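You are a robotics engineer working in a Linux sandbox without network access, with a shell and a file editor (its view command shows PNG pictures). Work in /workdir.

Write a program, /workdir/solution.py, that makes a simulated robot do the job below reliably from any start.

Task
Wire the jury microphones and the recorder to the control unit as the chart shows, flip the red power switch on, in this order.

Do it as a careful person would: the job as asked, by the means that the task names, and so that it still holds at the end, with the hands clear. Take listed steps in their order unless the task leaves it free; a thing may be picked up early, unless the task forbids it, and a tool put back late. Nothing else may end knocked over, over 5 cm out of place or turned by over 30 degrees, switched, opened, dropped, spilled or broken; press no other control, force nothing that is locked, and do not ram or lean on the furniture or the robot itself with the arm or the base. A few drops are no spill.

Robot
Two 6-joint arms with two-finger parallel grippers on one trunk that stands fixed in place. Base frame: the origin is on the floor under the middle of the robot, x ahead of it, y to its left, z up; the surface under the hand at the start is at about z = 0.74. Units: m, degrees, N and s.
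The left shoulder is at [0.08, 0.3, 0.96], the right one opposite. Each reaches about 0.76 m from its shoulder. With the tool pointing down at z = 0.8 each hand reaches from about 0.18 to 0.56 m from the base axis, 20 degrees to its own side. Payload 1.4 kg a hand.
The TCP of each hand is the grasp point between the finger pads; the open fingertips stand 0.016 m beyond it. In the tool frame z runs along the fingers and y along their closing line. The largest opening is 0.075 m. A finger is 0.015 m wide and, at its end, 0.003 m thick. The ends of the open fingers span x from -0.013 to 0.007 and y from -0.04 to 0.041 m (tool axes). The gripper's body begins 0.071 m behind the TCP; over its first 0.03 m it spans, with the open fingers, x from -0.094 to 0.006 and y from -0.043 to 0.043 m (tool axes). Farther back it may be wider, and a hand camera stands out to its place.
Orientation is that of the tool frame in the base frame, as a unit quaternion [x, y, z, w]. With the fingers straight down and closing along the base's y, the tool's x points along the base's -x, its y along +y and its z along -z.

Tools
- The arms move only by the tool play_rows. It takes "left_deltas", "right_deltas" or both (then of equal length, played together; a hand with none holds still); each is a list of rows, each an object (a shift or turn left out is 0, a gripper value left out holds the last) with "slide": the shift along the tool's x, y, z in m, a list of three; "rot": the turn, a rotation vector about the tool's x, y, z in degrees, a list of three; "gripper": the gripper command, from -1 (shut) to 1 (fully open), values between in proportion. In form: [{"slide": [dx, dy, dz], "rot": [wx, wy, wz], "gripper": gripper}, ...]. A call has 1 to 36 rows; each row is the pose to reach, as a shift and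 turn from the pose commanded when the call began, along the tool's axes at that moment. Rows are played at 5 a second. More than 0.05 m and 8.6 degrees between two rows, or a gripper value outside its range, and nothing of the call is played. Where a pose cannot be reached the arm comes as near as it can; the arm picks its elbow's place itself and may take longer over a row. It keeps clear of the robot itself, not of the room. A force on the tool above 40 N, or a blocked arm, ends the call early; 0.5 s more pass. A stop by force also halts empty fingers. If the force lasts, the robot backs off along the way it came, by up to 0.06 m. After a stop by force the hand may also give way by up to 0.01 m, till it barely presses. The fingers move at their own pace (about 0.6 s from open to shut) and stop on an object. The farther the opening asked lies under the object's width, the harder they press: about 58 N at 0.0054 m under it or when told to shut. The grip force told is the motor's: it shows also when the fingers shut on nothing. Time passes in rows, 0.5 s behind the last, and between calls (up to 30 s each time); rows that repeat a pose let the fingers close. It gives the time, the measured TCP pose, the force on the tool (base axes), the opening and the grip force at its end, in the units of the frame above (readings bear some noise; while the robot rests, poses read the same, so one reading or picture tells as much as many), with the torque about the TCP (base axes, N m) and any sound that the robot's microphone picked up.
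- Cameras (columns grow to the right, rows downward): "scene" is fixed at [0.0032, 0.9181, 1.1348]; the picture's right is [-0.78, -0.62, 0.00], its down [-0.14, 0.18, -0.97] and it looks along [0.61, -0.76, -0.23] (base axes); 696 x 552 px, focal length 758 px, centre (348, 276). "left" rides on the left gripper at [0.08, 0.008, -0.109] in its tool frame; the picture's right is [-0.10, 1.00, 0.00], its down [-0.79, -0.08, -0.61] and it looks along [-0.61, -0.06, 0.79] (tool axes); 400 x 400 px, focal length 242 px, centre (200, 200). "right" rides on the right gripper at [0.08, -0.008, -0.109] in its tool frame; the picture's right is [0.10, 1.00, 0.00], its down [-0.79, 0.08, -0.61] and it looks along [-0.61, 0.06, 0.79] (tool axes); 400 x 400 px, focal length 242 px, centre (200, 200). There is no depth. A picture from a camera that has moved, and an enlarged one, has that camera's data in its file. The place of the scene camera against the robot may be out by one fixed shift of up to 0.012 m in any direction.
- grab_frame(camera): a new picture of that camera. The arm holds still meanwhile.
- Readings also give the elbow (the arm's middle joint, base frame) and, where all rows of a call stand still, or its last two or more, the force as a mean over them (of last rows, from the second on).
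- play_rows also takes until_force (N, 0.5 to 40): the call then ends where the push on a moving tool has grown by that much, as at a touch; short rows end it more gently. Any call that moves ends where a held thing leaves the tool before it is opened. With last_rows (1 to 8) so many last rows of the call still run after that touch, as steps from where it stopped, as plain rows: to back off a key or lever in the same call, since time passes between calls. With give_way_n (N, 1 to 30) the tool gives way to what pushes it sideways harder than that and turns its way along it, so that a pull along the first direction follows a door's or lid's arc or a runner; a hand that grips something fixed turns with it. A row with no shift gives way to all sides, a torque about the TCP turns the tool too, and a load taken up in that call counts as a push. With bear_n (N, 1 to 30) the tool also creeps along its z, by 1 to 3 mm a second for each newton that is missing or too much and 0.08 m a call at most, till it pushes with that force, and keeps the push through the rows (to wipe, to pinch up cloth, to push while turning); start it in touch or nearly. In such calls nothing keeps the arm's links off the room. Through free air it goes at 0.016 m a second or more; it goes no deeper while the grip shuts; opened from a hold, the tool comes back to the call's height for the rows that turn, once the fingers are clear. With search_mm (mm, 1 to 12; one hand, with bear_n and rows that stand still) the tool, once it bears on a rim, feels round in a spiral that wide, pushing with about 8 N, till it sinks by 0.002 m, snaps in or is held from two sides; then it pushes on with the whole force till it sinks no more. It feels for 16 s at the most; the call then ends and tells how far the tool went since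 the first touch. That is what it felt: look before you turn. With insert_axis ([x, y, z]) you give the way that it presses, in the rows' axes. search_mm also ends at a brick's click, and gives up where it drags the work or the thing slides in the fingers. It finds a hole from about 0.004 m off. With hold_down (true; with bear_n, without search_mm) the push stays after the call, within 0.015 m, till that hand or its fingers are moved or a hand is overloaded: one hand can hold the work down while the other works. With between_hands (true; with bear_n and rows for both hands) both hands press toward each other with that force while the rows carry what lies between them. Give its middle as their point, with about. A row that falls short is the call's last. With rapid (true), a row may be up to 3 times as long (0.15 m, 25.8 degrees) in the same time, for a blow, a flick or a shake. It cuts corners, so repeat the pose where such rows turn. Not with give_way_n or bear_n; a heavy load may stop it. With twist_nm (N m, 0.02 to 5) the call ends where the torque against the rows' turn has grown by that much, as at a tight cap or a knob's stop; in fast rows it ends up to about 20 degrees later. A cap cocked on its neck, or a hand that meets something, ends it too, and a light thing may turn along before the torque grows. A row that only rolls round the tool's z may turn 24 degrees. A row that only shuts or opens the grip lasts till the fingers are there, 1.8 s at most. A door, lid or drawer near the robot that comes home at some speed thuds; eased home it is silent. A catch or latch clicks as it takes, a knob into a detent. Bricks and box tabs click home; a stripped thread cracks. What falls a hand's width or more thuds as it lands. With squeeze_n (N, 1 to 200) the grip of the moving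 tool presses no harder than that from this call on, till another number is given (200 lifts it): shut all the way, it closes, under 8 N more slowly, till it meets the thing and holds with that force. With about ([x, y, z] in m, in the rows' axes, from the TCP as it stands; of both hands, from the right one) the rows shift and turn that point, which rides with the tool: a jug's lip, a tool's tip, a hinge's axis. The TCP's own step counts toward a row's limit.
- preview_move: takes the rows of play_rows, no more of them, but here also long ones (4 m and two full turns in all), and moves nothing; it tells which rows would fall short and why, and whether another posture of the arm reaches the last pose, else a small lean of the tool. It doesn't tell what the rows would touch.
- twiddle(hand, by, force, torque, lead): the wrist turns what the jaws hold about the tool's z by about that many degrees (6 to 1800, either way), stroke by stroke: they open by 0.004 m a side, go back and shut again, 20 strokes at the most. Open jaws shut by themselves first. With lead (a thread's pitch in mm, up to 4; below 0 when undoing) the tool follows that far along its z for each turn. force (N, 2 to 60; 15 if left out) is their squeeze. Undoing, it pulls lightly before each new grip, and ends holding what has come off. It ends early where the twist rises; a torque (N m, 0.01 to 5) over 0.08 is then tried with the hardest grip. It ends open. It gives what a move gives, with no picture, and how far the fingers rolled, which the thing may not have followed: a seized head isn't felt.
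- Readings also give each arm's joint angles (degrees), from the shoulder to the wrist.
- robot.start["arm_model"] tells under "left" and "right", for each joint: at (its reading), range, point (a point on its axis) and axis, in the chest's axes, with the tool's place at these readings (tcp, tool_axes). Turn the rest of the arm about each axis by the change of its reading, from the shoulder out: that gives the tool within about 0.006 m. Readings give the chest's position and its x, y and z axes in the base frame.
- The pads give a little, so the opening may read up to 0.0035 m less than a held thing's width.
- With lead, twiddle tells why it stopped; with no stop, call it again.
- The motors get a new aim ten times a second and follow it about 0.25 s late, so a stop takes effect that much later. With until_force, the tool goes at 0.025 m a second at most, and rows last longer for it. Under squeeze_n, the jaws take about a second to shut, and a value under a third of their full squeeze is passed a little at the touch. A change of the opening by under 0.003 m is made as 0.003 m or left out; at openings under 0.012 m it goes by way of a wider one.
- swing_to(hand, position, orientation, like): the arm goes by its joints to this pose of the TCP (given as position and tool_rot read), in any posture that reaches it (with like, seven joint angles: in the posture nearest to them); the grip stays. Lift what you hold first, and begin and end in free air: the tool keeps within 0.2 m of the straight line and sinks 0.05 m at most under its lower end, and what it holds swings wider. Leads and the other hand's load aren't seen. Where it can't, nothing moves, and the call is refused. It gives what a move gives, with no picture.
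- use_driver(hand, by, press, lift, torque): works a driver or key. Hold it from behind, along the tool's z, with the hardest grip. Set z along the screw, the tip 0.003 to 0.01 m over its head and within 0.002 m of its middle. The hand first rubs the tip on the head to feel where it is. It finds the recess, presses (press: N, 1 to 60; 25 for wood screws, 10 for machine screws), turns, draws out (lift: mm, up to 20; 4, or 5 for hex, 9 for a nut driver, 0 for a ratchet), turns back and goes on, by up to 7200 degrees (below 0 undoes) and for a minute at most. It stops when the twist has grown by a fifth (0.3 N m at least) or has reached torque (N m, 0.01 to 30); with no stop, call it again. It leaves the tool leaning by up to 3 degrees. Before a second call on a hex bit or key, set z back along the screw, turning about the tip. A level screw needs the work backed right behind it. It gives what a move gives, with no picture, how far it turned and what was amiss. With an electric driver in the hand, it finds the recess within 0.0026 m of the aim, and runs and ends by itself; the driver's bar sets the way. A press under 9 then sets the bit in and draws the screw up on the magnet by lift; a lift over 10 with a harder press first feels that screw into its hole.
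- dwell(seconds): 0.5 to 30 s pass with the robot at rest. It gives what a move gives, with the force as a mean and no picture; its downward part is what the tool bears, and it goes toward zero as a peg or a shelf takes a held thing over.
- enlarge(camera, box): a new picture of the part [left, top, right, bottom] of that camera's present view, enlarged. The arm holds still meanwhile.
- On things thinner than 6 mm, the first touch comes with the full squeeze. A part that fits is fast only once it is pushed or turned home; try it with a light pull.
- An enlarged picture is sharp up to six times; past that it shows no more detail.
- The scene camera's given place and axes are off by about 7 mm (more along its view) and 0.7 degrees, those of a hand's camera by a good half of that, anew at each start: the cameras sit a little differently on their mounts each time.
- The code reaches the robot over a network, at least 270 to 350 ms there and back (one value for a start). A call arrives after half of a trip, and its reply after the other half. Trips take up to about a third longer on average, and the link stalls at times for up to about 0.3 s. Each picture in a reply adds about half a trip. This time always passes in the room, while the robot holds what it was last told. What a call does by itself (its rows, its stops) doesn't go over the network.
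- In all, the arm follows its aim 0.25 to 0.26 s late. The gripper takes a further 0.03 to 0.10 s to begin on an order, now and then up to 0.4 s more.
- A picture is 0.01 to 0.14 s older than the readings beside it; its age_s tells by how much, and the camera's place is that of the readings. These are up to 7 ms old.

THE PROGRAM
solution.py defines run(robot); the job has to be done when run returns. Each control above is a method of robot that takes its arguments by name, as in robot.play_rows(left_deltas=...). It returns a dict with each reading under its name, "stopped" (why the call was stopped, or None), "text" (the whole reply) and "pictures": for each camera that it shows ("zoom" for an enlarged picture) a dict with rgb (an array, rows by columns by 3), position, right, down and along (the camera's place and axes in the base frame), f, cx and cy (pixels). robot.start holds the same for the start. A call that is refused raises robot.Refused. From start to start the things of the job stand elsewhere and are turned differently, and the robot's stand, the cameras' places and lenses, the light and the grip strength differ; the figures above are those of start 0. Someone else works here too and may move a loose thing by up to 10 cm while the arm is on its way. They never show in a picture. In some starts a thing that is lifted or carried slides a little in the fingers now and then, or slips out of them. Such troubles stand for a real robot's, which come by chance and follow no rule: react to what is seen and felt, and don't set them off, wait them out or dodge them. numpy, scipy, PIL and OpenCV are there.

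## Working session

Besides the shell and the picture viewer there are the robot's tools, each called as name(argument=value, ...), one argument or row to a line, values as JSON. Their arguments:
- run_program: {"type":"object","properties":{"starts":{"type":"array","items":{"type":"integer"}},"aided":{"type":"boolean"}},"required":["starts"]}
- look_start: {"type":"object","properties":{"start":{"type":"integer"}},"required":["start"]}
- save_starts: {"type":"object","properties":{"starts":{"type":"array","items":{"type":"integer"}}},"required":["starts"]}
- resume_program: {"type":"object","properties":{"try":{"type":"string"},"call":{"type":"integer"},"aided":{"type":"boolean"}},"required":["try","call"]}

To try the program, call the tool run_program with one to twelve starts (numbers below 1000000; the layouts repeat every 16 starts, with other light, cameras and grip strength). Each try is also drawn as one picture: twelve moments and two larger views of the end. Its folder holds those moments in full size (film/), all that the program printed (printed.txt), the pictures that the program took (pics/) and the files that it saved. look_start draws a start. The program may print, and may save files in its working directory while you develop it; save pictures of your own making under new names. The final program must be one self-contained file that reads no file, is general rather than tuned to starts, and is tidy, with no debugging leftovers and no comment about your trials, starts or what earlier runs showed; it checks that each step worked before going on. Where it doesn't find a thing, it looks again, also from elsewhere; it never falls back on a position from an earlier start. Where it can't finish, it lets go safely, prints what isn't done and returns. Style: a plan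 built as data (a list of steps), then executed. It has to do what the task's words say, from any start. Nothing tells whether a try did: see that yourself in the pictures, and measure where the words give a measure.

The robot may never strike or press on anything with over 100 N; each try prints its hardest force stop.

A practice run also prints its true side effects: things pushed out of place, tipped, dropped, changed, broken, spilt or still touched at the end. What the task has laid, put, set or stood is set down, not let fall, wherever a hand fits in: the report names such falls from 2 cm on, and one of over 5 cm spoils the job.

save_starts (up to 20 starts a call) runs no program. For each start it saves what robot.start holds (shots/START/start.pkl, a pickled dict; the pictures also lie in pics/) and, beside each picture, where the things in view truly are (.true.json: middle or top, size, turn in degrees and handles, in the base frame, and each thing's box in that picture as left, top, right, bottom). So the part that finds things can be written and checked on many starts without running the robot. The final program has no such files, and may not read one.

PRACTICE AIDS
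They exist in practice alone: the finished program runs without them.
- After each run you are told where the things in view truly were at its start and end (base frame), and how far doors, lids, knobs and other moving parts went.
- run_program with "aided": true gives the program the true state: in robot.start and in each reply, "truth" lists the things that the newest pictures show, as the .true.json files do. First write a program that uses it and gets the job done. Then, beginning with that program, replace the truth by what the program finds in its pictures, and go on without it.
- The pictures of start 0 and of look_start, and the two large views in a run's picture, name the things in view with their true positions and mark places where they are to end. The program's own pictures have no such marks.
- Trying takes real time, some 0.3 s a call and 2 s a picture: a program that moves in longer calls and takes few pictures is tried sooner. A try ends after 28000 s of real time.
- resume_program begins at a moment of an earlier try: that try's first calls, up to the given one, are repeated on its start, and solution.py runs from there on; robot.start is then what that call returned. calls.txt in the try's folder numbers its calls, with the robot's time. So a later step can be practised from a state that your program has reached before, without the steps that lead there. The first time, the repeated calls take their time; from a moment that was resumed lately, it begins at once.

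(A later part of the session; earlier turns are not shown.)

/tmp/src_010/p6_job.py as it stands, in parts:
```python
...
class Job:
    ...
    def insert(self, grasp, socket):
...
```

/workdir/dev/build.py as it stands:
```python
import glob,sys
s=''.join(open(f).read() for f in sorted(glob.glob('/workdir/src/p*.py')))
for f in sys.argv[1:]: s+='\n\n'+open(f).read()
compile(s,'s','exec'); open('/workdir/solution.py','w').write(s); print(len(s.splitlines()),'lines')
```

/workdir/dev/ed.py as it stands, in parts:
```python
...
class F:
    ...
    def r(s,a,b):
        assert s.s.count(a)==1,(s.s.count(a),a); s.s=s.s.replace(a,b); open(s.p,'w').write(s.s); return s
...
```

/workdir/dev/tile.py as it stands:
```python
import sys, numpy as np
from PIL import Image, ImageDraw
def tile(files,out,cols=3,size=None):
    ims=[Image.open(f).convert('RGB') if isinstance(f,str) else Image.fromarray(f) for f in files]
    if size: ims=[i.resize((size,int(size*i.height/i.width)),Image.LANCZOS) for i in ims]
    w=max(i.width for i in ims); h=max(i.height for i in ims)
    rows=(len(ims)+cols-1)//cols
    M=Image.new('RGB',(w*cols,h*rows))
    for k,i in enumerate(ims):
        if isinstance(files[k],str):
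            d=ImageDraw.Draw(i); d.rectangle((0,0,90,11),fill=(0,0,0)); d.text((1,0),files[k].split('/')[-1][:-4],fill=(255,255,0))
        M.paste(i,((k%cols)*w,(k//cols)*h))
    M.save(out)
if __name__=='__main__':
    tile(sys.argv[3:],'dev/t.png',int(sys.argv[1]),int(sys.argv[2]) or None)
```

```bash
cd /workdir && cat src/p5_plugs.py; cat dev/wrap.py dev/ed.py dev/sum.py dev/tr.sh
```

```text
# --------------------------------------------------------------------- plugs

def ring(x, radius, count=16):
    angles = (np.arange(count) + 0.5) * 2 * np.pi / count
    return np.c_[np.full(count, x), radius * np.cos(angles), radius * np.sin(angles)]


class PlugKind:
    """A plug's shape as convex clouds. Its frame lies in the middle of the body's front, x toward the tip."""

    def __init__(self, colour, length, width, height, rounding, relief, tip):
        self.colour, self.length, self.width, self.height, self.tip = colour, length, width, height, tip[0]
        self.metal = np.array(list(itertools.product((0, 1), (-0.6, 0.6), (-0.6, 0.6)))) * tip
        if colour == "red":
            radius = (width / 2 - rounding) / np.cos(np.pi / 8)
            core = np.vstack([ring(-rounding, radius, 8), ring(rounding - length, radius, 8)])
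        else:
            half = np.array([length, width, height]) / 2 - rounding
            core = np.array(list(itertools.product((-1, 1), repeat=3))) * half - [length / 2, 0, 0]
        ball = unit(np.array([way for way in itertools.product((-1, 0, 1), repeat=3) if any(way)], float))
        self.body = (core[:, None] + rounding * ball).reshape(-1, 3)
        relief_length, thick, thin = relief
        self.tail = length + relief_length
        self.stiff = self.tail + 12 * MM
        self.relief = np.vstack([ring(-length, thick), ring(-self.tail, thin)])
        self.stub = np.vstack([ring(-self.tail, thin), ring(-self.tail - 25 * MM, thin + 2 * MM)])
        self.middle = np.array([-length / 2, 0, 0])


PLUGS = {
    "blue": PlugKind("blue", 30 * MM, 17 * MM, 14 * MM, 1.8 * MM, np.array([11, 4.75, 3]) * MM, np.array([12, 12, 8.4]) * MM),
    "red": PlugKind("red", 30 * MM, 13.5 * MM, 13.5 * MM, 0.3 * MM, np.array([11, 4.75, 3]) * MM, np.array([29, 6.2, 6.2]) * MM),
}


def hull_of(picture, cloud):
    """The corners of a convex cloud's outline, as points and as pixels."""
    pixels = picture.project(cloud).astype(np.float32)
    order = cv2.convexHull(pixels, returnPoints=False)[:, 0]
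    return cloud[order], pixels[order]


def plug_outline(picture, kind, pose):
    """Points along the plug's outline, their pixels and outward pixel normals."""
    hulls = [hull_of(picture, pose.apply(cloud)) for cloud in (kind.body, kind.relief, kind.stub)]
    margin = 0.8 * MM * picture.scale(pose.p)
    outline = []
    for hull, count in zip(hulls, (72, 24)):
        corners, pixels = hull
        sides = np.roll(pixels, -1, 0) - pixels
        lengths = np.linalg.norm(sides, axis=1)
        ends = np.cumsum(lengths)
        for place in (np.arange(count) + 0.5) * ends[-1] / count:
            k = np.searchsorted(ends, place)
            share = 1 - (ends[k] - place) / lengths[k]
            pixel = pixels[k] + share * sides[k]
            if all(other is hull or cv2.pointPolygonTest(other[1], tuple(map(float, pixel)), True) < -margin
                   for other in hulls):
                point = corners[k] + share * (corners[(k + 1) % len(corners)] - corners[k])
                outline.append(np.r_[point, sides[k, 1] / lengths[k], -sides[k, 0] / lengths[k]])
    points, normals = np.hsplit(np.array(outline), [3])
    return points, picture.project(points), normals


def fit_plug(pictures, kind, prior, spread, start=None, reaches=(3, 3, 2, 1.5, 1, 0.7, 0.7)):
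    """Fit a plug's outline, with a prior pose and its spread about the body's middle in the plug's axes.

    Gives the pose and the share of the visible outline that agrees with it.
    """
    pose = start or prior
    axes = np.kron(np.eye(2), prior.R)
    information = axes @ np.diag(np.asarray(spread) ** -2.0) @ axes.T
    for reach in reaches:
        middle = pose.apply(kind.middle)
        total = information.copy()
        pull = information @ np.r_[prior.apply(kind.middle) - middle, turn_vector(prior.R @ pose.R.T)]
        agreed = []
        for picture in pictures:
            scale = picture.scale(middle)
            points, pixels, normals = plug_outline(picture, kind, pose)
            search = max(reach * MM * scale, 1.5)
            offset, strength = picture.find_edges(kind.colour, pixels, normals, search, -1, length=0.5 * MM * scale)
            sigma = 0.4 + 0.15 * MM * scale
            visible = picture.read("free", pixels + 3 * normals) > 0.99
            found = pixels + offset[:, None] * normals
            inside, outside = (picture.read(kind.colour, found + way * (1.5 + sigma) * normals) for way in (-1, 1))
            usable = visible & (outside < 0.6 * inside)
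            weight = usable * np.clip(strength / 6 - 0.5, 0, 1) * tukey(offset, 1.1 * search) / sigma ** 2
            slopes = picture.slopes(points, normals)
            slopes = np.hstack([slopes, np.cross(points - middle, slopes)])
            total += slopes.T @ (weight[:, None] * slopes)
            pull += slopes.T @ (weight * offset)
            agreed += list(((weight > 0) & (np.abs(offset) < 2 * sigma))[visible])
        step = np.linalg.solve(total, pull)
        pose = Pose(pose.R, middle).nudged(step).advanced(*-kind.middle)
    return pose, np.sum(agreed) / max(len(agreed), 20)


def fit_held(picture, kind, held):
    """Fit a plug that the pads have squared up; it may have slid or pivoted between them. Poses in the tool frame."""
    side = np.array([0.0, 1.0, 0.0])
    across = held.R[:, np.abs(held.R[1]).argmax()]
    middle = held.apply(kind.middle) * (1 - side)
    squared = Pose(turn(np.cross(across * np.sign(across[1]), side)) @ held.R, middle).advanced(*-kind.middle)
    prior = picture.tool @ squared
    on_side = abs(held.R[1, 2]) > 0.7
    shift, angle = np.array([0.25, 3]) * MM, np.radians([4, 0.3])
    spread = np.r_[2.5 * MM, shift[::-1] if on_side else shift, np.radians(1), angle[::-1] if on_side else angle]
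    upward = prior.R[:, 1 if on_side else 2]
    fits = [fit_plug([picture], kind, prior, spread, start=prior.shifted(lift * MM * upward)) for lift in (0, 3, -3, 6, -6)]
    pose, agreed = max(fits, key=lambda fit: fit[1])
    return picture.tool.inverse() @ pose, agreed


def slide_outline(picture, kind, pose, reach):
    """Slide the plug's outline over the picture, at its height. Gives the best score and the pose there."""
    _, pixels, normals = plug_outline(picture, kind, pose)
    middle, name = pose.apply(kind.middle), "is " + kind.colour
    pitch = MM * picture.scale(middle)
    steps = np.arange(-reach / MM, reach / MM + 0.1) * pitch
    shifts = np.stack(np.meshgrid(steps, steps), -1).reshape(-1, 1, 2)
    inside, outside = (picture.read(name, pixels + shifts + way * 1.3 * pitch * normals) for way in (-1, 1))
    cable, tip = (picture.read(name, picture.project(pose.apply(np.outer(places, [1, 0, 0]))) + shifts).mean(1)
                  for places in (-kind.tail + np.array([6, 3, 0, -3]) * MM, np.array([8, 10, 12]) * MM))
    scores = 0.8 * (inside * (1 - 0.7 * outside)).mean(1) + 0.2 * (cable - tip)
    best = picture.on_plane(picture.project(middle) + shifts[scores.argmax(), 0], middle[2])
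    return scores.max(), pose.shifted(best - middle)


@dataclass
class Plug:
    """A loose plug as it was last seen."""
    kind: PlugKind
    pose: Pose
    score: float

    @property
    def middle(self):
        return self.pose.apply(self.kind.middle)

    @property
    def roll(self):
        """How far it is rolled from lying flat, in degrees; a round plug lies flat on any side."""
        if self.kind.width == self.kind.height:
            return 0.0
        return np.degrees(wrap(2 * np.arctan2(self.pose.R[2, 1], self.pose.R[2, 2])) / 2)


LYING = np.r_[20 * MM, 20 * MM, 1.5 * MM, np.radians([6, 3, 25])]


def sight_plugs(picture, kind, allowed):
    """The plugs of this kind that lie on the table, at places that the given test allows."""
    mask = (picture.channel("is " + kind.colour) * picture.channel("free")).astype(np.uint8)
    tried, plugs = [], []
    for _ in range(2):
        thickness = cv2.GaussianBlur(cv2.distanceTransform(mask, cv2.DIST_L2, 5), (0, 0), 1.5)
        rows, columns = np.nonzero((thickness > 2) & (thickness == ndimage.maximum_filter(thickness, 7)))
        middles = picture.on_plane(np.c_[columns, rows].astype(float), TABLE + kind.height / 2)
        radii = thickness[rows, columns] / picture.scale(middles)
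        for radius, middle in sorted(zip(radii, middles), key=lambda spot: -spot[0]):
            if radius < 3.8 * MM or not allowed(middle) or any(np.linalg.norm(middle - spot) < 7 * MM for spot in tried):
                continue
            tried.append(middle)
            guesses = [slide_outline(picture, kind, level_pose(*middle, yaw).advanced(*-kind.middle), 10 * MM)
                       for yaw in np.radians(np.arange(0, 360, 12))]
            pose = max(guesses, key=lambda guess: guess[0])[1]
            pose, agreed = fit_plug([picture], kind, pose, LYING, reaches=(2.5, 2, 1.5, 1.5))
            plugs.append(Plug(kind, pose, (slide_outline(picture, kind, pose, MM)[0] + agreed) / 2))
            cv2.fillConvexPoly(mask, np.round(hull_of(picture, pose.apply(kind.body))[1]).astype(np.int32), 0)
    return plugs


def distinct_plugs(plugs, least=0.5):
    kept = []
    for plug in sorted(plugs, key=lambda plug: -plug.score):
        if plug.score > least and all(np.linalg.norm(plug.middle - other.middle) > 13 * MM for other in kept):
            kept.append(plug)
    return kept


CABLE_HEIGHT = TABLE + 3 * MM
STRIDE = 6 * MM


def cable_start(picture, plug):
    """Where a plug's cable leaves it and its heading there, as complex numbers in the table's plane."""
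    points = plug.pose.apply(plug.kind.stub[[0, 16]] * [1, 0, 0])
    here, beyond = picture.on_plane(picture.project(points), CABLE_HEIGHT)
    return complex(*here[:2]), complex(*unit(beyond - here)[:2])


def on_table(places):
    return np.stack([places.real, places.imag, np.full(places.shape, CABLE_HEIGHT)], -1)


def follow_cable(picture, plug, in_open, distance):
    """Follow a plug's cable by a beam search. For each stride, gives the length and the paths with their costs, best first."""
    def miss(places):
        points = on_table(places)
        pixels = picture.project(points)
        other = picture.read("is red" if plug.kind.colour == "blue" else "is blue", pixels)
        shown = picture.read("free", pixels) * (1 - other) * in_open(points)
        return (1 - picture.read("is " + plug.kind.colour, pixels)) * (0.3 + 0.7 * shown)

    bends = np.radians([-36, -22, -12, -5, 0, 5, 12, 22, 36])
    place, heading = cable_start(picture, plug)
    paths = (place + 1j * heading * np.arange(-1, 2) * MM)[:, None] + [-STRIDE * heading, 0]
    costs = np.zeros(3)
    for length in np.arange(STRIDE, distance, STRIDE):
        steps = np.diff(paths[:, -2:]) * np.exp(1j * bends)
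        places = paths[:, -1:] + steps
        costs = costs[:, None] + 2.5 * bends ** 2 + miss(places) + miss(places - steps / 2)
        order = np.argsort(costs, axis=None)
        cells = np.round(places / (2.5 * MM)) + 1e4 * np.round(np.angle(steps) / 0.2)
        keep = order[np.sort(np.unique(cells.ravel()[order], return_index=True)[1])[:1500]]
        paths, costs = np.c_[paths[keep // len(bends)], places.ravel()[keep]], costs.ravel()[keep]
        yield length, paths, costs


def trace_cable(picture, plug, ends, in_open):
    """How badly a lead's length of cable from one plug fits to ending at each of the others."""
    goals, goal_headings = np.array([cable_start(picture, end) for end in ends]).T[:, :, None]
    best = np.full(len(ends), np.inf)
    for length, paths, costs in follow_cable(picture, plug, in_open, 1.25 * CABLE):
        places, headings = paths[:, -1], (paths[:, -1] - paths[:, -2]) / STRIDE
        arrival = (np.abs(places - goals) / (4 * MM)) ** 2 + (np.abs(headings + goal_headings) / 0.5) ** 2
        best = np.minimum(best, (costs + arrival).min(1) + ((length - CABLE) / (18 * MM)) ** 2)
    return best


def side_by_side(one, other):
    """How unlike the two ends of a lead that was laid down in a U these plugs lie."""
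    along, across, _ = one.pose.R.T @ (other.middle - one.middle)
    return ((along / (20 * MM)) ** 2 + ((abs(across) - 55 * MM) / (14 * MM)) ** 2
            + (wrap(one.pose.yaw - other.pose.yaw) / 0.3) ** 2)


def pairings(items):
    """All ways to pair these items off; of an odd number, one is paired with itself."""
    if len(items) % 2:
        for spare in items:
            for rest in pairings([item for item in items if item != spare]):
                yield [(spare, spare)] + rest
    elif not items:
        yield []
    else:
        for mate in items[1:]:
            for rest in pairings([item for item in items[1:] if item != mate]):
                yield [(items[0], mate)] + rest


# ---- development wrapper
import pickle, traceback, io, contextlib, zlib
np.set_printoptions(suppress=True, precision=1, linewidth=200)
NOTES = []; TRACE = []; _STATE = {'calls': 0, 't': 0}
def _t(*a): TRACE.append('[%d %.0fs] ' % (_STATE['calls'], _STATE['t']) + ' '.join(str(x) for x in a))
class _Rec:
    def __init__(s, r):
        s._r = r; s.start = r.start; s.Refused = r.Refused; s.log = []
    def __getattr__(s, name):
        def call(**kw):
            try: out = getattr(s._r, name)(**kw)
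            except s.Refused as e: _t('REFUSED', e); raise
            _STATE['calls'] += 1; _STATE['t'] = out.get('time', _STATE['t'])
            s.log.append((name, kw, out))
            odd = [l for l in out['text'].split('\n') if l.startswith(('heard', 'stopped')) or 'reach' in l or 'short' in l]
            if odd: _t('   !!', odd)
            return out
        return call
def _note(tag, pic, pts=None, **kw):
    NOTES.append(dict(tag=tag, call=_STATE['calls'], rgb=cv2.imencode('.jpg', pic.rgb.clip(0, 255).astype(np.uint8), [1, 92])[1], pts=pts, **kw))
def _pp(p): return '%s %s' % (np.round(p.p * 1000, 1), np.round(Rotation.from_matrix(p.R).as_euler('xyz', degrees=True), 1))
def _hook(owner, name, after=None, before=None):
    get = (lambda: owner[name]) if isinstance(owner, dict) else (lambda: getattr(owner, name))
    try: f = get()
    except (KeyError, AttributeError): return
    def g(*a, **k):
        c = before(*a, **k) if before else None
        out = f(*a, **k)
        if after: after(out, *a, **k)
        return out
    if isinstance(owner, dict): owner[name] = g
    else: setattr(owner, name, g)
import sys as _sys
def _fit_after(out, pictures, kind, prior, *a, **k):
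    who = _sys._getframe(2).f_code.co_name
    if who in ('sight_plugs', 'fit_held') or who.startswith('<'): return
    _note('%s %.2f' % (who[-5:], out[1]), pictures[-1], plug_outline(pictures[-1], kind, out[0])[1]); _t('  ', who, '%.2f' % out[1], _pp(out[0]), 'd', _pp(prior.inverse() @ out[0]), 'gap %.1f' % (pictures[-1].gap * 1000))
_hook(globals(), 'fit_plug', _fit_after)
def _held_after(out, pic, kind, held):
    _note('held %.2f' % out[1], pic, plug_outline(pic, kind, pic.tool @ out[0])[1]); _t('   held %.2f' % out[1], _pp(pic.tool @ out[0]), 'd', _pp(held.inverse() @ out[0]), 'gap %.1f' % (pic.gap * 1000))
_hook(globals(), 'fit_held', _held_after)
_hook(Job, 'sight_socket', lambda out, job, g, socket, expected: _t('   mouth', out and np.round((out.p - expected) * 1000, 1)))
def _obs_after(out, room, pictures, *a, **k):
    pic = pictures[0]; pts = [pic.project(room.box(n).apply(socket_edges(BOXES[n], l)[0])) for n in room.known for l in BOXES[n].sockets]
    _note('obs %d' % len(out), pic, np.vstack(pts) if pts else None)
    _t('   observe', sorted(n[0] + n[-1] + l for n, l in out), {n[0] + n[-1]: np.round(room.state[room.index[n]] * [1e3, 1e3, 57.3, 1e3, 57.3], 1).tolist() for n in {n for n, _ in out}} if len(out) < 3 else '')
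_hook(Room, 'observe', _obs_after)
def _leads_after(out, job, kind, *a):
    for pic in out[1]: _note('map', pic, np.vstack([plug_outline(pic, kind, p.pose)[1] for p in out[0]]) if out[0] else None)
_hook(Job, 'sight_leads', _leads_after)
_hook(Job, 'pair_plugs', lambda out, *a, **k: _t('pairs', [['%.0f,%.0f/%.0f %.2f' % (*(p.middle[:2] * 1000), np.degrees(p.pose.yaw), p.score) for p in q] for q in out]))
_hook(Job, 'choose_grasp', lambda g, job, plug, *a, **k: _t('   grasp None') if g is None else _t('   grasp', g.arm.side, np.round(hand_numbers(g.tool) * [1e3, 1e3, 1e3, 1, 1, 1]), 'gap %.0f' % (g.gap * 1000), 'plug yaw %.0f' % np.degrees(plug.pose.yaw), 'RUN %.0f %.0f' % (g.run_in * 1000, g.run_out * 1000) if g.run_in or g.run_out else ''))
for _n in ('plug_in', 'set_down', 'let_go', 'press_again', 'line_up', 'tug', 'check_wiring', 'switch_on'): _hook(Job, _n, before=(lambda n: lambda *a, **k: _t(n, [x for x in a if isinstance(x, tuple)]))(_n))
def _bear_after(out, push, aim, motions):
    if not hasattr(push, 'ref'): push.ref = _sys._getframe(2).f_locals.get('mouth', aim)
    _t('      f %.1f' % push.force, _sys._getframe(2).f_code.co_name, len(motions), _pp(push.ref.inverse() @ push.grasp.plug), _STATE['force'])
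_hook(Push, 'bear', _bear_after)
def _take_after(out, arm, reply): _STATE['force'] = reply[arm.side + '_force']
_hook(Arm, 'take_readings', _take_after)
_hook(Push, 'relax', before=lambda push: push.force and _t('PUSHED', push.grasp.kind.colour, push.arm.side, 'f %.1f' % push.force, 'click' if push.arm.clicked else 'NOCLICK', _pp(push.ref.inverse() @ push.grasp.plug) if hasattr(push, 'ref') else ''))
_hook(Push, 'is_stuck', lambda out, push: _t('stuck', out))
def _move_after(out, arm, *a, **k):
    if _sys._getframe(2).f_code.co_name == 'haul':
        a = np.degrees(np.linalg.norm(turn_vector(arm.slack.R)))
        if a > 2.5: _t('   strain %.1f' % a, _pp(arm.tool))
_hook(Arm, 'move', _move_after)
def _knob_after(out, pic, box): _note('knob', pic, pic.project(out[0].apply(np.array(list(itertools.product((-.5, .5), repeat=3))) * KNOB_SIZE)) if out else None); _t('knob', out and (_pp(out[0]), out[1]))
_hook(globals(), 'sight_knob', _knob_after)
_hook(globals(), 'cable_grips', lambda out, pic, *a: (_note('grips', pic, pic.project(np.array([g[1] for g in out])) if out else None), _t('   grips', np.round([g[0] for g in out], 1))))
_hook(Job, 'way_out', lambda out, job, arm, tool, *a: _t('   pull', np.round(hand_numbers(tool) * [1e3, 1e3, 1e3, 1, 1, 1]), np.round(out * 1000)))
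_print = print
def print(*a):
    _t('PRINT', *a)
    if not str(a[0]).endswith('again'): _print(*a)
_run = run
def run(robot):
    rec = _Rec(robot)
    try:
        _run(rec)
    except Exception:
        _t(traceback.format_exc()); print(traceback.format_exc()[-400:])
    finally:
        open('trace.txt', 'w').write('\n'.join(TRACE) + '\n')
        pickle.dump(dict(start=robot.start, log=rec.log, notes=NOTES), open('log.pkl', 'wb'))
import re
class F:
    def __init__(s,n):
        import glob; s.p=glob.glob('/workdir/src/p%d_*.py'%n)[0]; s.s=open(s.p).read()
    def r(s,a,b):
        assert s.s.count(a)==1,(s.s.count(a),a); s.s=s.s.replace(a,b); open(s.p,'w').write(s.s); return s
    def d(s,name,new):
        """replace a whole def"""
        m=list(re.finditer(r'^( *)def %s\('%name,s.s,re.M)); assert len(m)==1,(name,len(m)); m=m[0]; ind=len(m.group(1))
        e=re.compile(r'^ {0,%d}[^ \n]'%ind,re.M).search(s.s,s.s.index('\n',m.end())+1); end=e.start() if e else len(s.s)
        old=s.s[m.start():end]; tail=old[len(old.rstrip('\n')):]
        s.s=s.s[:m.start()]+(new.strip('\n')+tail if new else '')+s.s[end:]; open(s.p,'w').write(s.s); return s
import sys,glob,re
for d in sorted(glob.glob('/workdir/runs/%03d_start*'%int(sys.argv[1])),key=lambda d:int(d.split('start')[1])):
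    if len(sys.argv)>2 and d.split('start')[1] not in sys.argv[2:]: continue
    L=open(d+'/trace.txt').read().splitlines(); out=[]
    for l in L:
        m=re.match(r'\[(\d+) (\d+)s\] (.*)',l)
        if not m: continue
        c,t,x=m.groups()
        if x.startswith('plug_in'): s=re.findall(r"'([^']*)'",x); out.append('| %s%s%s@%s'%(s[0][0],s[0][-1],s[1],c))
        elif x.startswith('   mouth None'): out.append('?')
        elif x.startswith('stuck False'): pass
        elif x.startswith('   grasp') and 'RUN' in x: out.append('run'+x.split('RUN ')[1].replace(' ','/'))
        elif x.startswith('PUSHED'): w=x.split(); out.append('%s%s%s'%(w[2][0].upper(),w[4],'' if w[5]=='click' else '!NO'))
        elif x.startswith(('set_down','tug','press_again','stuck','REFUSED')): out.append('<%s@%s>'%(x.split(' [')[0][:30],c))
        elif x.startswith('PRINT'): out.append('{%s@%s}'%(x[6:].split(': ',1)[-1].replace('; trying again','').replace('the ','')[:40],c))
        elif x.startswith('knob'): out.append('knob:'+x.split()[-1][:-1].replace('np.','').strip('_'))
        elif 'stopped in' in x: out.append('STOP(%s)@%s'%((re.findall(r'at (\d+ N)',x) or ['blocked'])[0],c))
        elif 'heard' in x and not re.search('snap|click',x): out.append('%s@%s'%(x.split('heard: ')[1][:14],c))
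    if len(out)>75: out=out[:75]+['...']+out[-3:]
    print('==',d.split('start')[1],'%ss'%t,' '.join(out))
#!/bin/bash
# tr.sh RUN START A B
awk -v a=$3 -v b=$4 '{c=substr($1,2)+0; if (c>=a && c<=b) print}' /workdir/runs/$(printf %03d $1)_start$2/trace.txt | grep -v "^\[[0-9]* [0-9]*s\]       f " | grep -v fit_held | sed 's/^\[\([0-9]*\) [0-9]*s\] */\1 /; s/  */ /g' | cut -c1-${5:-190}
```

```bash
cd /workdir && export OMP_NUM_THREADS=1 OPENBLAS_NUM_THREADS=1 && python - <<'E'
import sys; sys.path.insert(0,'dev')
from ed import F
F(5).r("least=0.5)","least=0.55)")
E
python dev/build.py dev/wrap.py && python -c "import solution" && rm -rf /tmp/src_019 && cp -r src /tmp/src_019
```

```text
2006 lines
```

run_program(
  starts=[19,21,22,25,26,28],
)

```text
start 19: the program ran to its end; ended at 1622 s after 928 calls; force stops 0; side effects: none; picture: runs/020_start19/film.png
truly, at the start (base frame, m): blue lead middle [0.521, 0.045, 0.743]; blue plug middle [0.448, -0.056, 0.747], turned 157.0 degrees; blue plug middle [0.497, -0.078, 0.747], turned 157.0 degrees; blue lead middle [0.475, -0.39, 0.743]; blue plug middle [0.439, -0.27, 0.747], turned 4.0 degrees; blue plug middle [0.493, -0.266, 0.747], turned 4.0 degrees; blue lead middle [0.443, -0.304, 0.744]; blue plug middle [0.386, -0.193, 0.747], turned 15.0 degrees; blue plug middle [0.438, -0.178, 0.747], turned 16.0 degrees; red lead middle [0.349, 0.245, 0.743]; red plug middle [0.335, 0.112, 0.747], turned -174.0 degrees; red plug middle [0.389, 0.117, 0.747], turned -174.0 degrees; red power switch middle [0.571, 0.067, 0.808], slid to 0.0 (shut 0.0, open 0.014); middle jury microphone middle [0.656, -0.295, 0.863], turned -91.0 degrees; recorder middle [0.6, 0.228, 0.769], turned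 -90.0 degrees; right jury microphone middle [0.655, -0.439, 0.863], turned -90.0 degrees
truly, at the end (base frame, m): blue lead middle [0.375, 0.02, 0.758]; blue plug middle [0.291, 0.092, 0.713], turned 107.0 degrees; blue plug middle [0.387, 0.033, 0.751], turned 63.0 degrees; blue lead middle [0.412, -0.348, 0.753]; blue plug middle [0.531, -0.329, 0.766], turned -92.0 degrees; blue plug middle [0.531, -0.405, 0.766], turned -92.0 degrees; blue lead middle [0.416, -0.247, 0.754]; blue plug middle [0.528, -0.169, 0.765], turned -87.0 degrees; blue plug middle [0.532, -0.266, 0.766], turned -90.0 degrees; red lead middle [0.41, 0.17, 0.753]; red plug middle [0.537, 0.111, 0.766], turned -89.0 degrees; red plug middle [0.54, 0.228, 0.766], turned -90.0 degrees; red power switch middle [0.578, 0.068, 0.807], slid to 0.0 (shut 0.0, open 0.014); middle jury microphone middle [0.656, -0.299, 0.863], turned -91.0 degrees; right jury microphone middle [0.656, -0.439, 0.863], turned -91.0 degrees; recorder middle [0.605, 0.228, 0.769], turned -90.0 degrees
truly, parts that move: red power switch slides from 0 (shut) to 14 (open) mm: 0 at the start, 0 to 0 on the way, 0 at the end
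Could not join control MICS to microphone 1 IN: too many tries
Not done: join control MICS to microphone 1 IN; check the wiring; flip the power switch on

start 21: the program ran to its end; ended at 778 s after 460 calls; force stops 0; side effects: none; picture: runs/020_start21/film.png
truly, at the start (base frame, m): blue lead middle [0.411, 0.179, 0.743]; blue plug middle [0.388, 0.056, 0.747], turned -178.0 degrees; blue plug middle [0.442, 0.058, 0.747], turned -178.0 degrees; blue lead middle [0.25, -0.185, 0.737]; blue plug middle [0.294, -0.07, 0.747], turned -36.0 degrees; blue plug middle [0.338, -0.102, 0.747], turned -36.0 degrees; blue lead middle [0.339, -0.306, 0.743]; blue plug middle [0.304, -0.186, 0.747], turned 4.0 degrees; blue plug middle [0.357, -0.182, 0.747], turned 4.0 degrees; red lead middle [0.405, 0.048, 0.745]; red plug middle [0.403, -0.054, 0.747], turned 158.0 degrees; red plug middle [0.453, -0.075, 0.747], turned 158.0 degrees; red power switch middle [0.509, 0.116, 0.807], slid to 0.0 (shut 0.0, open 0.014); recorder middle [0.532, 0.274, 0.769], turned -94.0 degrees; middle jury microphone middle [0.602, -0.243, 0.863], turned -90.0 degrees; right jury microphone middle [0.598, -0.399, 0.863], turned -98.0 degrees
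truly, at the end (base frame, m): blue lead middle [0.354, 0.0, 0.752]; blue plug middle [0.482, -0.052, 0.766], turned -92.0 degrees; blue plug middle [0.467, 0.059, 0.766], turned -92.0 degrees; blue lead middle [0.362, -0.172, 0.759]; blue plug middle [0.482, -0.118, 0.766], turned -88.0 degrees; blue plug middle [0.481, -0.211, 0.766], turned -88.0 degrees; blue lead middle [0.358, -0.306, 0.753]; blue plug middle [0.481, -0.274, 0.766], turned -92.0 degrees; blue plug middle [0.477, -0.352, 0.766], turned -97.0 degrees; red lead middle [0.374, 0.169, 0.753]; red plug middle [0.477, 0.159, 0.766], turned -91.0 degrees; red plug middle [0.489, 0.269, 0.766], turned -90.0 degrees; red power switch middle [0.517, 0.101, 0.807], slid to 0.014 (shut 0.0, open 0.014); right jury microphone middle [0.597, -0.399, 0.863], turned -97.0 degrees; recorder middle [0.555, 0.269, 0.769], turned -90.0 degrees; middle jury microphone middle [0.607, -0.242, 0.863], turned -90.0 degrees
truly, parts that move: red power switch slides from 0 (shut) to 14 (open) mm: 0 at the start, 0 to 14 on the way, 14 at the end

start 22: the program ran to its end; ended at 841 s after 506 calls; force stops 0; side effects: none; picture: runs/020_start22/film.png
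truly, at the start (base frame, m): blue lead middle [0.442, 0.277, 0.746]; blue plug middle [0.438, 0.157, 0.747], turned -168.0 degrees; blue plug middle [0.481, 0.156, 0.747], turned -172.0 degrees; blue lead middle [0.472, -0.255, 0.743]; blue plug middle [0.449, -0.132, 0.747], turned -2.0 degrees; blue plug middle [0.502, -0.133, 0.747], turned -1.0 degrees; blue lead middle [0.404, -0.138, 0.743]; blue plug middle [0.396, -0.014, 0.747], turned -8.0 degrees; blue plug middle [0.449, -0.021, 0.747], turned -10.0 degrees; red lead middle [0.439, 0.205, 0.743]; red plug middle [0.394, 0.081, 0.747], turned 178.0 degrees; red plug middle [0.447, 0.071, 0.747], turned 168.0 degrees; red power switch middle [0.573, 0.158, 0.807], slid to 0.0 (shut 0.0, open 0.014); recorder middle [0.586, 0.322, 0.769], turned -95.0 degrees; right jury microphone middle [0.651, -0.351, 0.863], turned -94.0 degrees; middle jury microphone middle [0.652, -0.186, 0.863], turned -89.0 degrees
truly, at the end (base frame, m): blue lead middle [0.408, 0.064, 0.751]; blue plug middle [0.531, -0.003, 0.766], turned -92.0 degrees; blue plug middle [0.523, 0.106, 0.766], turned -95.0 degrees; blue lead middle [0.409, -0.262, 0.752]; blue plug middle [0.531, -0.219, 0.766], turned -90.0 degrees; blue plug middle [0.529, -0.308, 0.765], turned -93.0 degrees; blue lead middle [0.41, -0.114, 0.752]; blue plug middle [0.532, -0.068, 0.766], turned -90.0 degrees; blue plug middle [0.531, -0.156, 0.766], turned -89.0 degrees; red lead middle [0.442, 0.203, 0.757]; red plug middle [0.537, 0.205, 0.766], turned -93.0 degrees; red plug middle [0.539, 0.316, 0.766], turned -89.0 degrees; red power switch middle [0.574, 0.146, 0.807], slid to 0.014 (shut 0.0, open 0.014); recorder middle [0.605, 0.316, 0.769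], turned -90.0 degrees; right jury microphone middle [0.652, -0.351, 0.863], turned -95.0 degrees; middle jury microphone middle [0.657, -0.187, 0.863], turned -90.0 degrees
truly, parts that move: red power switch slides from 0 (shut) to 14 (open) mm: 0 at the start, 0 to 14 on the way, 14 at the end

start 25: the program ran to its end; ended at 736 s after 429 calls; force stops 0; side effects: none; picture: runs/020_start25/film.png
truly, at the start (base frame, m): blue lead middle [0.435, 0.258, 0.743]; blue plug middle [0.452, 0.134, 0.747], turned -160.0 degrees; blue plug middle [0.503, 0.153, 0.747], turned -160.0 degrees; blue lead middle [0.48, -0.116, 0.743]; blue plug middle [0.422, -0.006, 0.747], turned 12.0 degrees; blue plug middle [0.474, 0.009, 0.747], turned 15.0 degrees; blue lead middle [0.436, -0.233, 0.744]; blue plug middle [0.425, -0.1, 0.747], turned -8.0 degrees; blue plug middle [0.501, -0.128, 0.748], turned -14.0 degrees; red lead middle [0.316, 0.303, 0.743]; red plug middle [0.342, 0.172, 0.747], turned -157.0 degrees; red plug middle [0.392, 0.193, 0.747], turned -157.0 degrees; red power switch middle [0.579, 0.163, 0.807], slid to 0.0 (shut 0.0, open 0.014); recorder middle [0.59, 0.329, 0.769], turned -97.0 degrees; right jury microphone middle [0.649, -0.363, 0.863], turned -97.0 degrees; middle jury microphone middle [0.638, -0.201, 0.863], turned -91.0 degrees
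truly, at the end (base frame, m): blue lead middle [0.41, 0.047, 0.753]; blue plug middle [0.531, -0.009, 0.766], turned -88.0 degrees; blue plug middle [0.529, 0.107, 0.766], turned -92.0 degrees; blue lead middle [0.411, -0.125, 0.752]; blue plug middle [0.531, -0.073, 0.765], turned -89.0 degrees; blue plug middle [0.532, -0.17, 0.766], turned -90.0 degrees; blue lead middle [0.409, -0.27, 0.752]; blue plug middle [0.532, -0.234, 0.765], turned -91.0 degrees; blue plug middle [0.528, -0.315, 0.766], turned -97.0 degrees; red lead middle [0.41, 0.265, 0.753]; red plug middle [0.539, 0.207, 0.766], turned -91.0 degrees; red plug middle [0.54, 0.323, 0.766], turned -90.0 degrees; red power switch middle [0.579, 0.149, 0.807], slid to 0.014 (shut 0.0, open 0.014); right jury microphone middle [0.649, -0.363, 0.863], turned -97.0 degrees; recorder middle [0.605, 0.323, 0.769], turned -90.0 degrees; middle jury microphone middle [0.657, -0.202, 0.863], turned -90.0 degrees
truly, parts that move: red power switch slides from 0 (shut) to 14 (open) mm: 0 at the start, 0 to 14 on the way, 14 at the end

start 26: the program ran to its end; ended at 804 s after 469 calls; force stops 0; side effects: none; picture: runs/020_start26/film.png
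truly, at the start (base frame, m): blue lead middle [0.473, 0.066, 0.743]; blue plug middle [0.444, -0.056, 0.747], turned 179.0 degrees; blue plug middle [0.498, -0.056, 0.747], turned 179.0 degrees; blue lead middle [0.487, -0.367, 0.746]; blue plug middle [0.463, -0.251, 0.747], turned 10.0 degrees; blue plug middle [0.517, -0.242, 0.747], turned 10.0 degrees; blue lead middle [0.408, -0.376, 0.743]; blue plug middle [0.365, -0.258, 0.747], turned 8.0 degrees; blue plug middle [0.419, -0.251, 0.747], turned 8.0 degrees; red lead middle [0.361, 0.047, 0.743]; red plug middle [0.349, -0.086, 0.747], turned -173.0 degrees; red plug middle [0.403, -0.08, 0.747], turned -173.0 degrees; red power switch middle [0.569, 0.017, 0.807], slid to 0.0 (shut 0.0, open 0.014); middle jury microphone middle [0.637, -0.352, 0.863], turned -91.0 degrees; recorder middle [0.583, 0.184, 0.769], turned -90.0 degrees; left jury microphone middle [0.657, -0.185, 0.863], turned -90.0 degrees
truly, at the end (base frame, m): blue lead middle [0.41, -0.105, 0.752]; blue plug middle [0.531, -0.154, 0.765], turned -88.0 degrees; blue plug middle [0.53, -0.048, 0.765], turned -89.0 degrees; blue lead middle [0.413, -0.256, 0.753]; blue plug middle [0.532, -0.218, 0.766], turned -88.0 degrees; blue plug middle [0.532, -0.317, 0.766], turned -90.0 degrees; blue lead middle [0.409, -0.414, 0.752]; blue plug middle [0.531, -0.381, 0.766], turned -91.0 degrees; blue plug middle [0.529, -0.464, 0.765], turned -95.0 degrees; red lead middle [0.41, 0.12, 0.753]; red plug middle [0.535, 0.052, 0.766], turned -88.0 degrees; red plug middle [0.54, 0.186, 0.766], turned -90.0 degrees; red power switch middle [0.577, -0.004, 0.807], slid to 0.014 (shut 0.0, open 0.014); middle jury microphone middle [0.657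, -0.349, 0.863], turned -90.0 degrees; right jury microphone middle [0.65, -0.509, 0.863], turned -96.0 degrees; left jury microphone middle [0.657, -0.185, 0.863], turned -90.0 degrees
truly, parts that move: red power switch slides from 0 (shut) to 14 (open) mm: 0 at the start, 0 to 14 on the way, 14 at the end

start 28: the program ran to its end; ended at 1413 s after 743 calls; force stops 2, the hardest at 57 N; side effects: none; picture: runs/020_start28/film.png
truly, at the start (base frame, m): blue lead middle [0.467, 0.222, 0.743]; blue plug middle [0.438, 0.101, 0.747], turned 179.0 degrees; blue plug middle [0.492, 0.1, 0.747], turned 179.0 degrees; blue lead middle [0.39, -0.148, 0.743]; blue plug middle [0.38, -0.023, 0.747], turned -8.0 degrees; blue plug middle [0.433, -0.03, 0.747], turned -8.0 degrees; blue lead middle [0.537, -0.209, 0.743]; blue plug middle [0.456, -0.113, 0.747], turned 28.0 degrees; blue plug middle [0.504, -0.088, 0.747], turned 28.0 degrees; red lead middle [0.393, 0.321, 0.743]; red plug middle [0.342, 0.197, 0.747], turned 169.0 degrees; red plug middle [0.395, 0.187, 0.747], turned 169.0 degrees; red power switch middle [0.561, 0.162, 0.807], slid to 0.0 (shut 0.0, open 0.014); recorder middle [0.589, 0.336, 0.769], turned -75.0 degrees; right jury microphone middle [0.651, -0.362, 0.863], turned -91.0 degrees; middle jury microphone middle [0.657, -0.195, 0.864], turned -90.0 degrees
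truly, at the end (base frame, m): blue lead middle [0.467, 0.222, 0.743]; blue plug middle [0.438, 0.101, 0.747], turned 179.0 degrees; blue plug middle [0.492, 0.1, 0.747], turned 179.0 degrees; blue lead middle [0.329, -0.191, 0.743]; blue plug middle [0.365, -0.072, 0.747], turned -27.0 degrees; blue plug middle [0.395, -0.088, 0.747], turned -23.0 degrees; blue lead middle [0.49, -0.275, 0.748]; blue plug middle [0.531, -0.327, 0.766], turned -89.0 degrees; blue plug middle [0.452, -0.234, 0.768], turned -92.0 degrees; red lead middle [0.405, 0.271, 0.753]; red plug middle [0.534, 0.211, 0.766], turned -94.0 degrees; red plug middle [0.533, 0.335, 0.766], turned -81.0 degrees; red power switch middle [0.57, 0.165, 0.807], slid to 0.0 (shut 0.0, open 0.014); middle jury microphone middle [0.579, -0.203, 0.864], turned -91.0 degrees; right jury microphone middle [0.656, -0.361, 0.863], turned -91.0 degrees; recorder middle [0.598, 0.345, 0.769], turned -81.0 degrees
truly, parts that move: red power switch slides from 0 (shut) to 14 (open) mm: 0 at the start, 0 to 0 on the way, 0 at the end
Could not join microphone 2 OUT to microphone 3 IN: too many tries
Not done: join microphone 2 OUT to microphone 3 IN; join microphone 1 OUT to microphone 2 IN; join control MICS to microphone 1 IN; check the wiring; flip the power switch on
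```

```bash
cd /workdir && python dev/sum.py 20
```

```text
== 19 1616s | rrIN@37 L10.9 | clREC@81 L10.6 | m3IN@126 R12.4 | m2OUT@173 R14.8 | m2IN@219 R10.2 | m1OUT@263 R12.0 | clMICS@309 L5.7!NO L5.7!NO L15.3!NO L5.7!NO L5.8!NO {plug doesn't go in@444} | m1IN@455 <set_down@463> | m1IN@477 <set_down@486> | m1IN@500 <set_down@509> | m1IN@523 <set_down@532> | m1IN@546 <set_down@555> | m1IN@570 <set_down@579> | m1IN@594 <set_down@603> | m1IN@618 <set_down@627> | m1IN@642 <set_down@651> | m1IN@668 <set_down@677> | m1IN@693 <set_down@702> | m1IN@741 {plug isn't where it was@743} | m1IN@764 <tug@764> {plug had to be drawn into open@773} | m1IN@795 {plug has moved@799} | clMICS@821 {plug isn't where it was@823} | clMICS@844 {plug isn't where it was@847} | clMICS@868 <tug@868> {plug had to be drawn into open@879} | clMICS@901 {plug isn't where it was@904} | m1IN@925 {plug isn't where it was@927} {too many tries@927} {join control MICS to microphone 1 IN; ch@927}
== 21 774s | rrIN@37 L14.5 | clREC@92 L12.1 | m3IN@139 R5.8!NO R14.0 | m2OUT@207 R12.8 | m2IN@255 R13.2 | m1OUT@301 R14.0 | m1IN@349 L14.0 | clMICS@393 L12.1 knob:False knob:True
== 22 837s | rrIN@37 ? L14.9 | clREC@95 L11.6 | m3IN@141 R5.8!NO <stuck True@175> R13.5 | m2OUT@198 R10.6 | m2IN@242 R12.0 | m1OUT@285 R13.0 | m1IN@332 L16.3 | clMICS@380 L5.9!NO L5.9!NO L5.7!NO L12.6 knob:False knob:True
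== 25 731s | rrIN@37 L14.8 | clREC@84 L13.5 | m3IN@130 R12.8 | m2OUT@178 R11.5 | m2IN@228 R11.1 | m1OUT@274 R14.0 | m1IN@321 L11.8 | clMICS@365 L11.3 knob:False knob:True
== 26 799s | rrIN@40 ? ? L15.0 | clREC@97 ? L11.2 | m3IN@151 R10.2 | m2OUT@200 R12.3 | m2IN@247 R10.6 | m1OUT@290 R12.2 | m1IN@335 <set_down@344> | m1IN@358 R10.2 | clMICS@402 R12.7 knob:False knob:True
== 28 1410s | rrIN@37 L15.2!NO <stuck True@81> <press_again@83> L13.5 | clREC@111 L15.0 | m3IN@159 <set_down@167> {right arm was stopped on its way@170} | m3IN@181 {plug has moved@186} | m3IN@194 <tug@194> {fingers missed cable@202} | m3IN@224 <set_down@233> {right arm was stopped on its way@236} | m2OUT@261 {fingers closed to 0.0 mm@272} | m2OUT@279 ? ? ? ? {socket isn't where it was@322} | m2OUT@329 <tug@329> {cable is caught@344} | m2OUT@352 ? ? ? ? {socket isn't where it was@397} | m3IN@404 run-18/43 R14.0 | m2OUT@458 run7/0 {plug has moved@463} | m2OUT@471 run7/0 {plug has moved@476} | m2OUT@484 <tug@484> {plug had to be drawn into open@495} | m2OUT@503 {plug has moved@508} | m2OUT@516 R8.4!NO ? R15.6!NO <stuck True@590> <press_again@595> R19.0!NO {plug has come out@631} | m2OUT@642 ? {cable is caught@660} | m2OUT@671 <tug@671> {plug had to be drawn into open@681} | m2OUT@689 ? ? {cable is caught@714} | m2OUT@725 STOP(57 N)@729 {right arm was stopped on its way@729} | m2OUT@737 STOP(50 N)@741 {right arm was stopped on its way@741} {too many tries@742} {join microphone 2 OUT to microphone 3 IN@742}
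```

View /workdir/runs/020_start19/film.png

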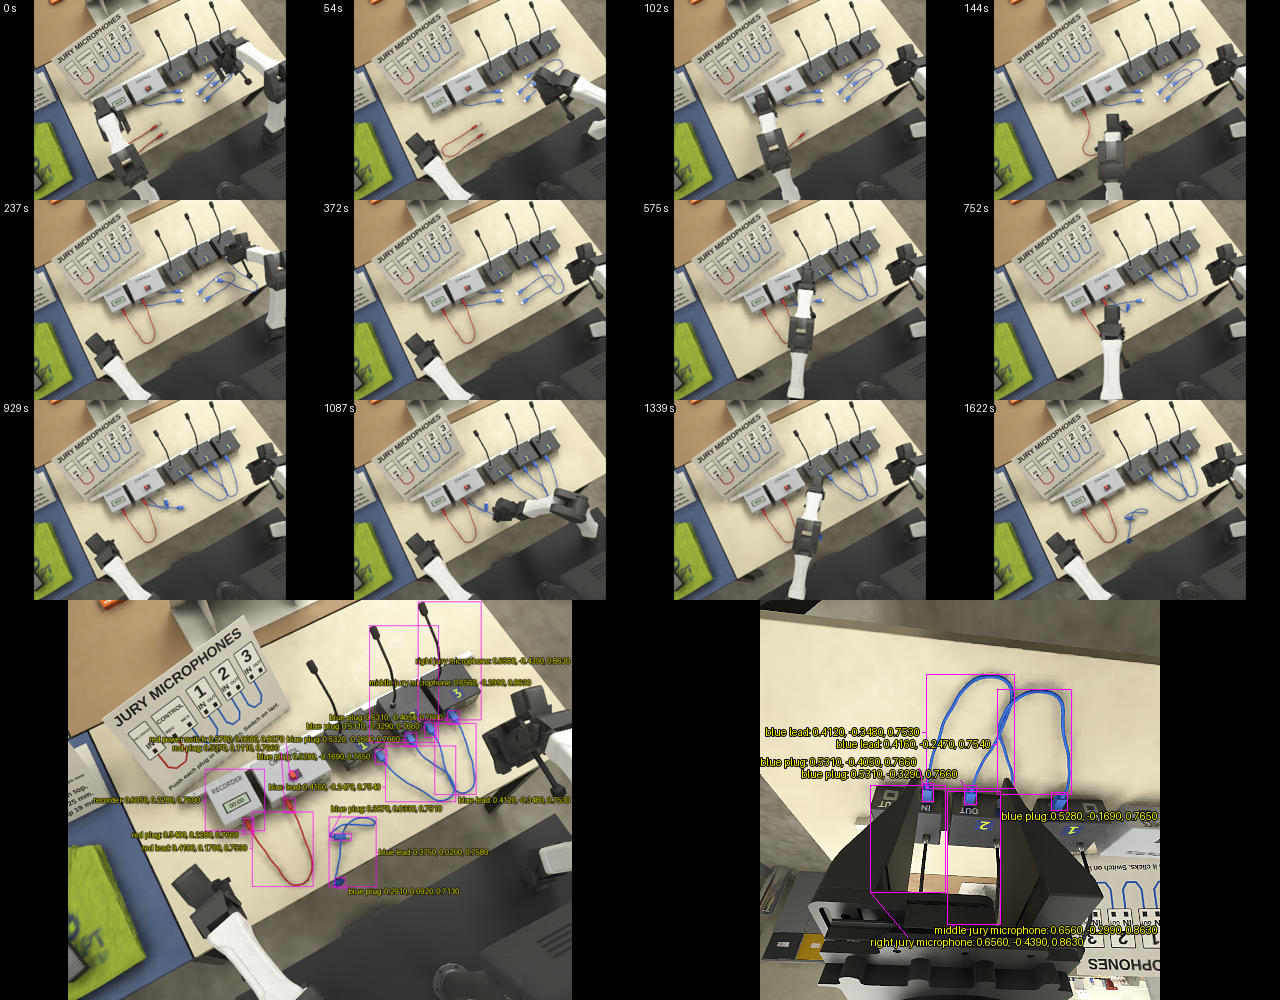

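```bash
cd /workdir && cat dev/notes.py; dev/tr.sh 20 19 300 490
```

```text
import sys,glob,pickle; sys.path.insert(0,'/workdir/dev')
import numpy as np, cv2
from tile import tile
def folder(run):
    r,_,s=run.partition(':'); return sorted(glob.glob(f'/workdir/runs/{int(r):03d}_start{s or "*"}'))[0]
def load(run): return pickle.load(open(folder(run)+'/log.pkl','rb'))
def render(n,size,pts=True):
    im=n['rgb'] if n['rgb'].ndim==3 else cv2.imdecode(n['rgb'],1); k=size/max(im.shape[:2]); im=cv2.resize(im,None,fx=k,fy=k,interpolation=cv2.INTER_AREA if k<1 else cv2.INTER_CUBIC)
    if pts and n.get('pts') is not None:
        for p in np.clip((n['pts']+0.5)*k-0.5,-1000,3000): cv2.circle(im,tuple(np.round(p*16).astype(int).tolist()),12,(255,255,0),-1,cv2.LINE_AA,4)
    cv2.putText(im,f"{n.get('call')} {n['tag']}",(3,14),0,0.5,(0,255,0),1); return im
def pick(run,sel):
    N=[n for n in load(run)['notes'] if 'rgb' in n and not n['tag'].startswith('_held')]
    tags=[s for s in sel if not s[0].isdigit()]; rng=[tuple(map(int,(s.split('-')*2)[:2])) for s in sel if s[0].isdigit()]
    return [n for n in N if (not tags or any(t in n['tag'] for t in tags)) and (not rng or any(a<=n['call']<=b for a,b in rng))]
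if __name__=='__main__':
    tile([render(n,int(sys.argv[3])) for n in pick(sys.argv[1],sys.argv[4:])],'/workdir/dev/t.png',int(sys.argv[2]))
302 observe ['clMICS', 'm1IN'] {'cl': [539.7, 65.5, -3.8, 1.1, -0.1], 'm1': [539.8, -135.7, 5.0, -0.4, -0.1]}
309 pairs [['497,-75/-113 0.99', '448,-54/-113 0.98']]
309 plug_in [('control', 'MICS')]
309 grasp left [497. -63. 759. 30. -93. 0.] gap 36 plug yaw -113 
311 measure_plug 1.00 [489.5 -91.8 748.3] [ -1.3 -1.6 -113.2] d [-2.2 -0.7 2.9] [-1.4 -2.2 -0.6] gap 49.6
311 grasp left [494. -66. 762. 30. -93. 9.] gap 36 plug yaw -113 
313 measure_plug 1.00 [491.2 -89.1 748.3] [ -0.3 -0.8 -112.9] d [-3.2 0.5 0. ] [1. 0.8 0.4] gap 36.5
317 held 0.92 [499.2 -90.6 751.6] [ 9.3 -4.6 -93.9] d [0.8 0.1 3.3] [-0.2 -4.9 0.1] gap 16.0
317 line_up [('control', 'MICS')]
319 strain 2.5 [482. -37.7 796.3] [177.4 23.9 103. ]
321 strain 2.6 [472.4 -7. 798.2] [177.2 26.2 138.6]
322 strain 2.7 [469.2 1.7 798.6] [177.3 26.6 148. ]
323 strain 3.0 [467.9 9.2 800.1] [177.6 27.4 157.3]
324 strain 3.2 [465.6 17.1 800.5] [178. 27.9 166.5]
325 strain 3.3 [463.7 23.8 800.5] [178.7 28.2 175.8]
326 strain 2.8 [462.3 24.9 793.8] [178.9 27.8 176.2]
328 held 0.96 [489.7 22.8 771.1] [ 1.1 -2.6 -3.5] d [ 0.3 -0.1 0. ] [ 0.4 -0.8 -0.2] gap 16.0
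328 observe ['clMICS'] {'cl': [539.1, 64.4, -3.8, 1.0, -0.1]}
328 mouth [-0.9 -2.7 -1. ]
343 PUSHED blue left f 5.7 NOCLICK [-8.3 2.6 -1.7] [1.1 0.1 0.1]
347 stuck False
349 held 0.96 [490.7 20.4 766.1] [ 0.6 -0.6 -3.5] d [ 0.1 -0. -0. ] [-0. -0. 0.] gap 16.0
349 observe ['clMICS'] {'cl': [536.5, 63.1, -3.9, 1.2, -0.2]}
349 mouth [-2.2 -0.2 2.4]
364 PUSHED blue left f 5.7 NOCLICK [-4.9 0.5 -1.3] [ 0.5 0. -0.3]
368 stuck False
370 held 0.96 [489.2 21.3 769.1] [ 0.2 -1.7 -3.7] d [ 0.1 -0. -0.1] [-0.1 0. 0. ] gap 16.0
370 observe ['clMICS'] {'cl': [536.7, 62.8, -3.7, 1.3, -0.4]}
370 mouth [ 0.4 -0.5 -0.2]
397 PUSHED blue left f 15.3 NOCLICK [ 5.9 -0.4 2.5] [ 0.4 -0.8 -8.1]
401 stuck False
403 held 0.96 [490.9 20.4 768.9] [ 0.1 -1.7 -3.2] d [-0. -0. -0.] [-0.1 -0.1 0. ] gap 16.0
403 observe ['clMICS'] {'cl': [542.4, 59.4, -1.5, 1.3, -0.5]}
403 mouth [ 7.3 -4.4 -1.4]
418 PUSHED blue left f 5.7 NOCLICK [-5.6 0.9 -1.3] [ 0.7 0. -0.2]
422 stuck False
424 held 0.96 [494.8 14.8 766.3] [-0.1 -0.5 -1.8] d [-0. 0. 0.] [-0. -0.1 0. ] gap 16.0
424 observe ['clMICS'] {'cl': [542.0, 59.4, -0.9, 1.3, -0.7]}
424 mouth [0.6 1.6 1.2]
438 PUSHED blue left f 5.8 NOCLICK [-6.3 0.2 -2.3] [ 0.3 0.5 -0.3]
442 stuck False
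444 held 0.96 [495.5 15.6 768.3] [-0.3 -1. -0.5] d [ 0. -0. -0.] [ 0. -0. -0.] gap 16.0
444 observe ['clMICS'] {'cl': [541.0, 59.4, -0.9, 1.4, -0.8]}
444 mouth [-0.9 0. 0.4]
444 PRINT control MICS to microphone 1 IN: the plug doesn't go in; trying again
444 let_go []
455 pairs [['447,-54/-113 0.98', '447,16/-46 0.97']]
455 plug_in [('microphone 1', 'IN')]
455 grasp right [443. -65. 759. 30. 67. 0.] gap 31 plug yaw -113 
457 measure_plug 0.87 [439.1 -63.4 748.6] [ -1.4 0.8 -112.8] d [2.6 0.8 3.2] [-0.1 1.1 0.5] gap 50.5
457 grasp right [440. -61. 761. 30. 67. 0.] gap 31 plug yaw -113 
459 measure_plug 0.83 [440.3 -63.5 748. ] [ -0.8 1.6 -112.9] d [-0.3 1.1 -0.6] [ 0.6 0.9 -0.1] gap 30.5
463 held 0.92 [441.3 -64.3 748.8] [ -0.2 1.3 -113.3] d [ 1. -0.1 -0. ] [-0.3 1.5 -0. ] gap 16.2
463 set_down []
477 pairs [['437,-54/-111 1.00', '482,8/6 0.90']]
477 plug_in [('microphone 1', 'IN')]
477 grasp right [431. -64. 761. 30. 69. -9.] gap 31 plug yaw -111 
480 measure_plug 1.00 [429.7 -65. 748.6] [ -1.8 9.9 -108.7] d [0.4 1.2 4.9] [0.1 2.4 2.3] gap 49.6
480 grasp right [429. -62. 763. 30. 71. -9.] gap 31 plug yaw -109 
482 measure_plug 0.83 [432. -63.6 747.6] [ -0.9 10.8 -108.7] d [-1.9 1.7 -1.3] [0.9 0.8 0.1] gap 30.7
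486 held 0.67 [433.1 -63.9 748. ] [ 10.2 11.6 -106.7] d [ 0.6 0. -2.7] [ 0.9 11.6 0.1] gap 16.2
486 set_down []
```

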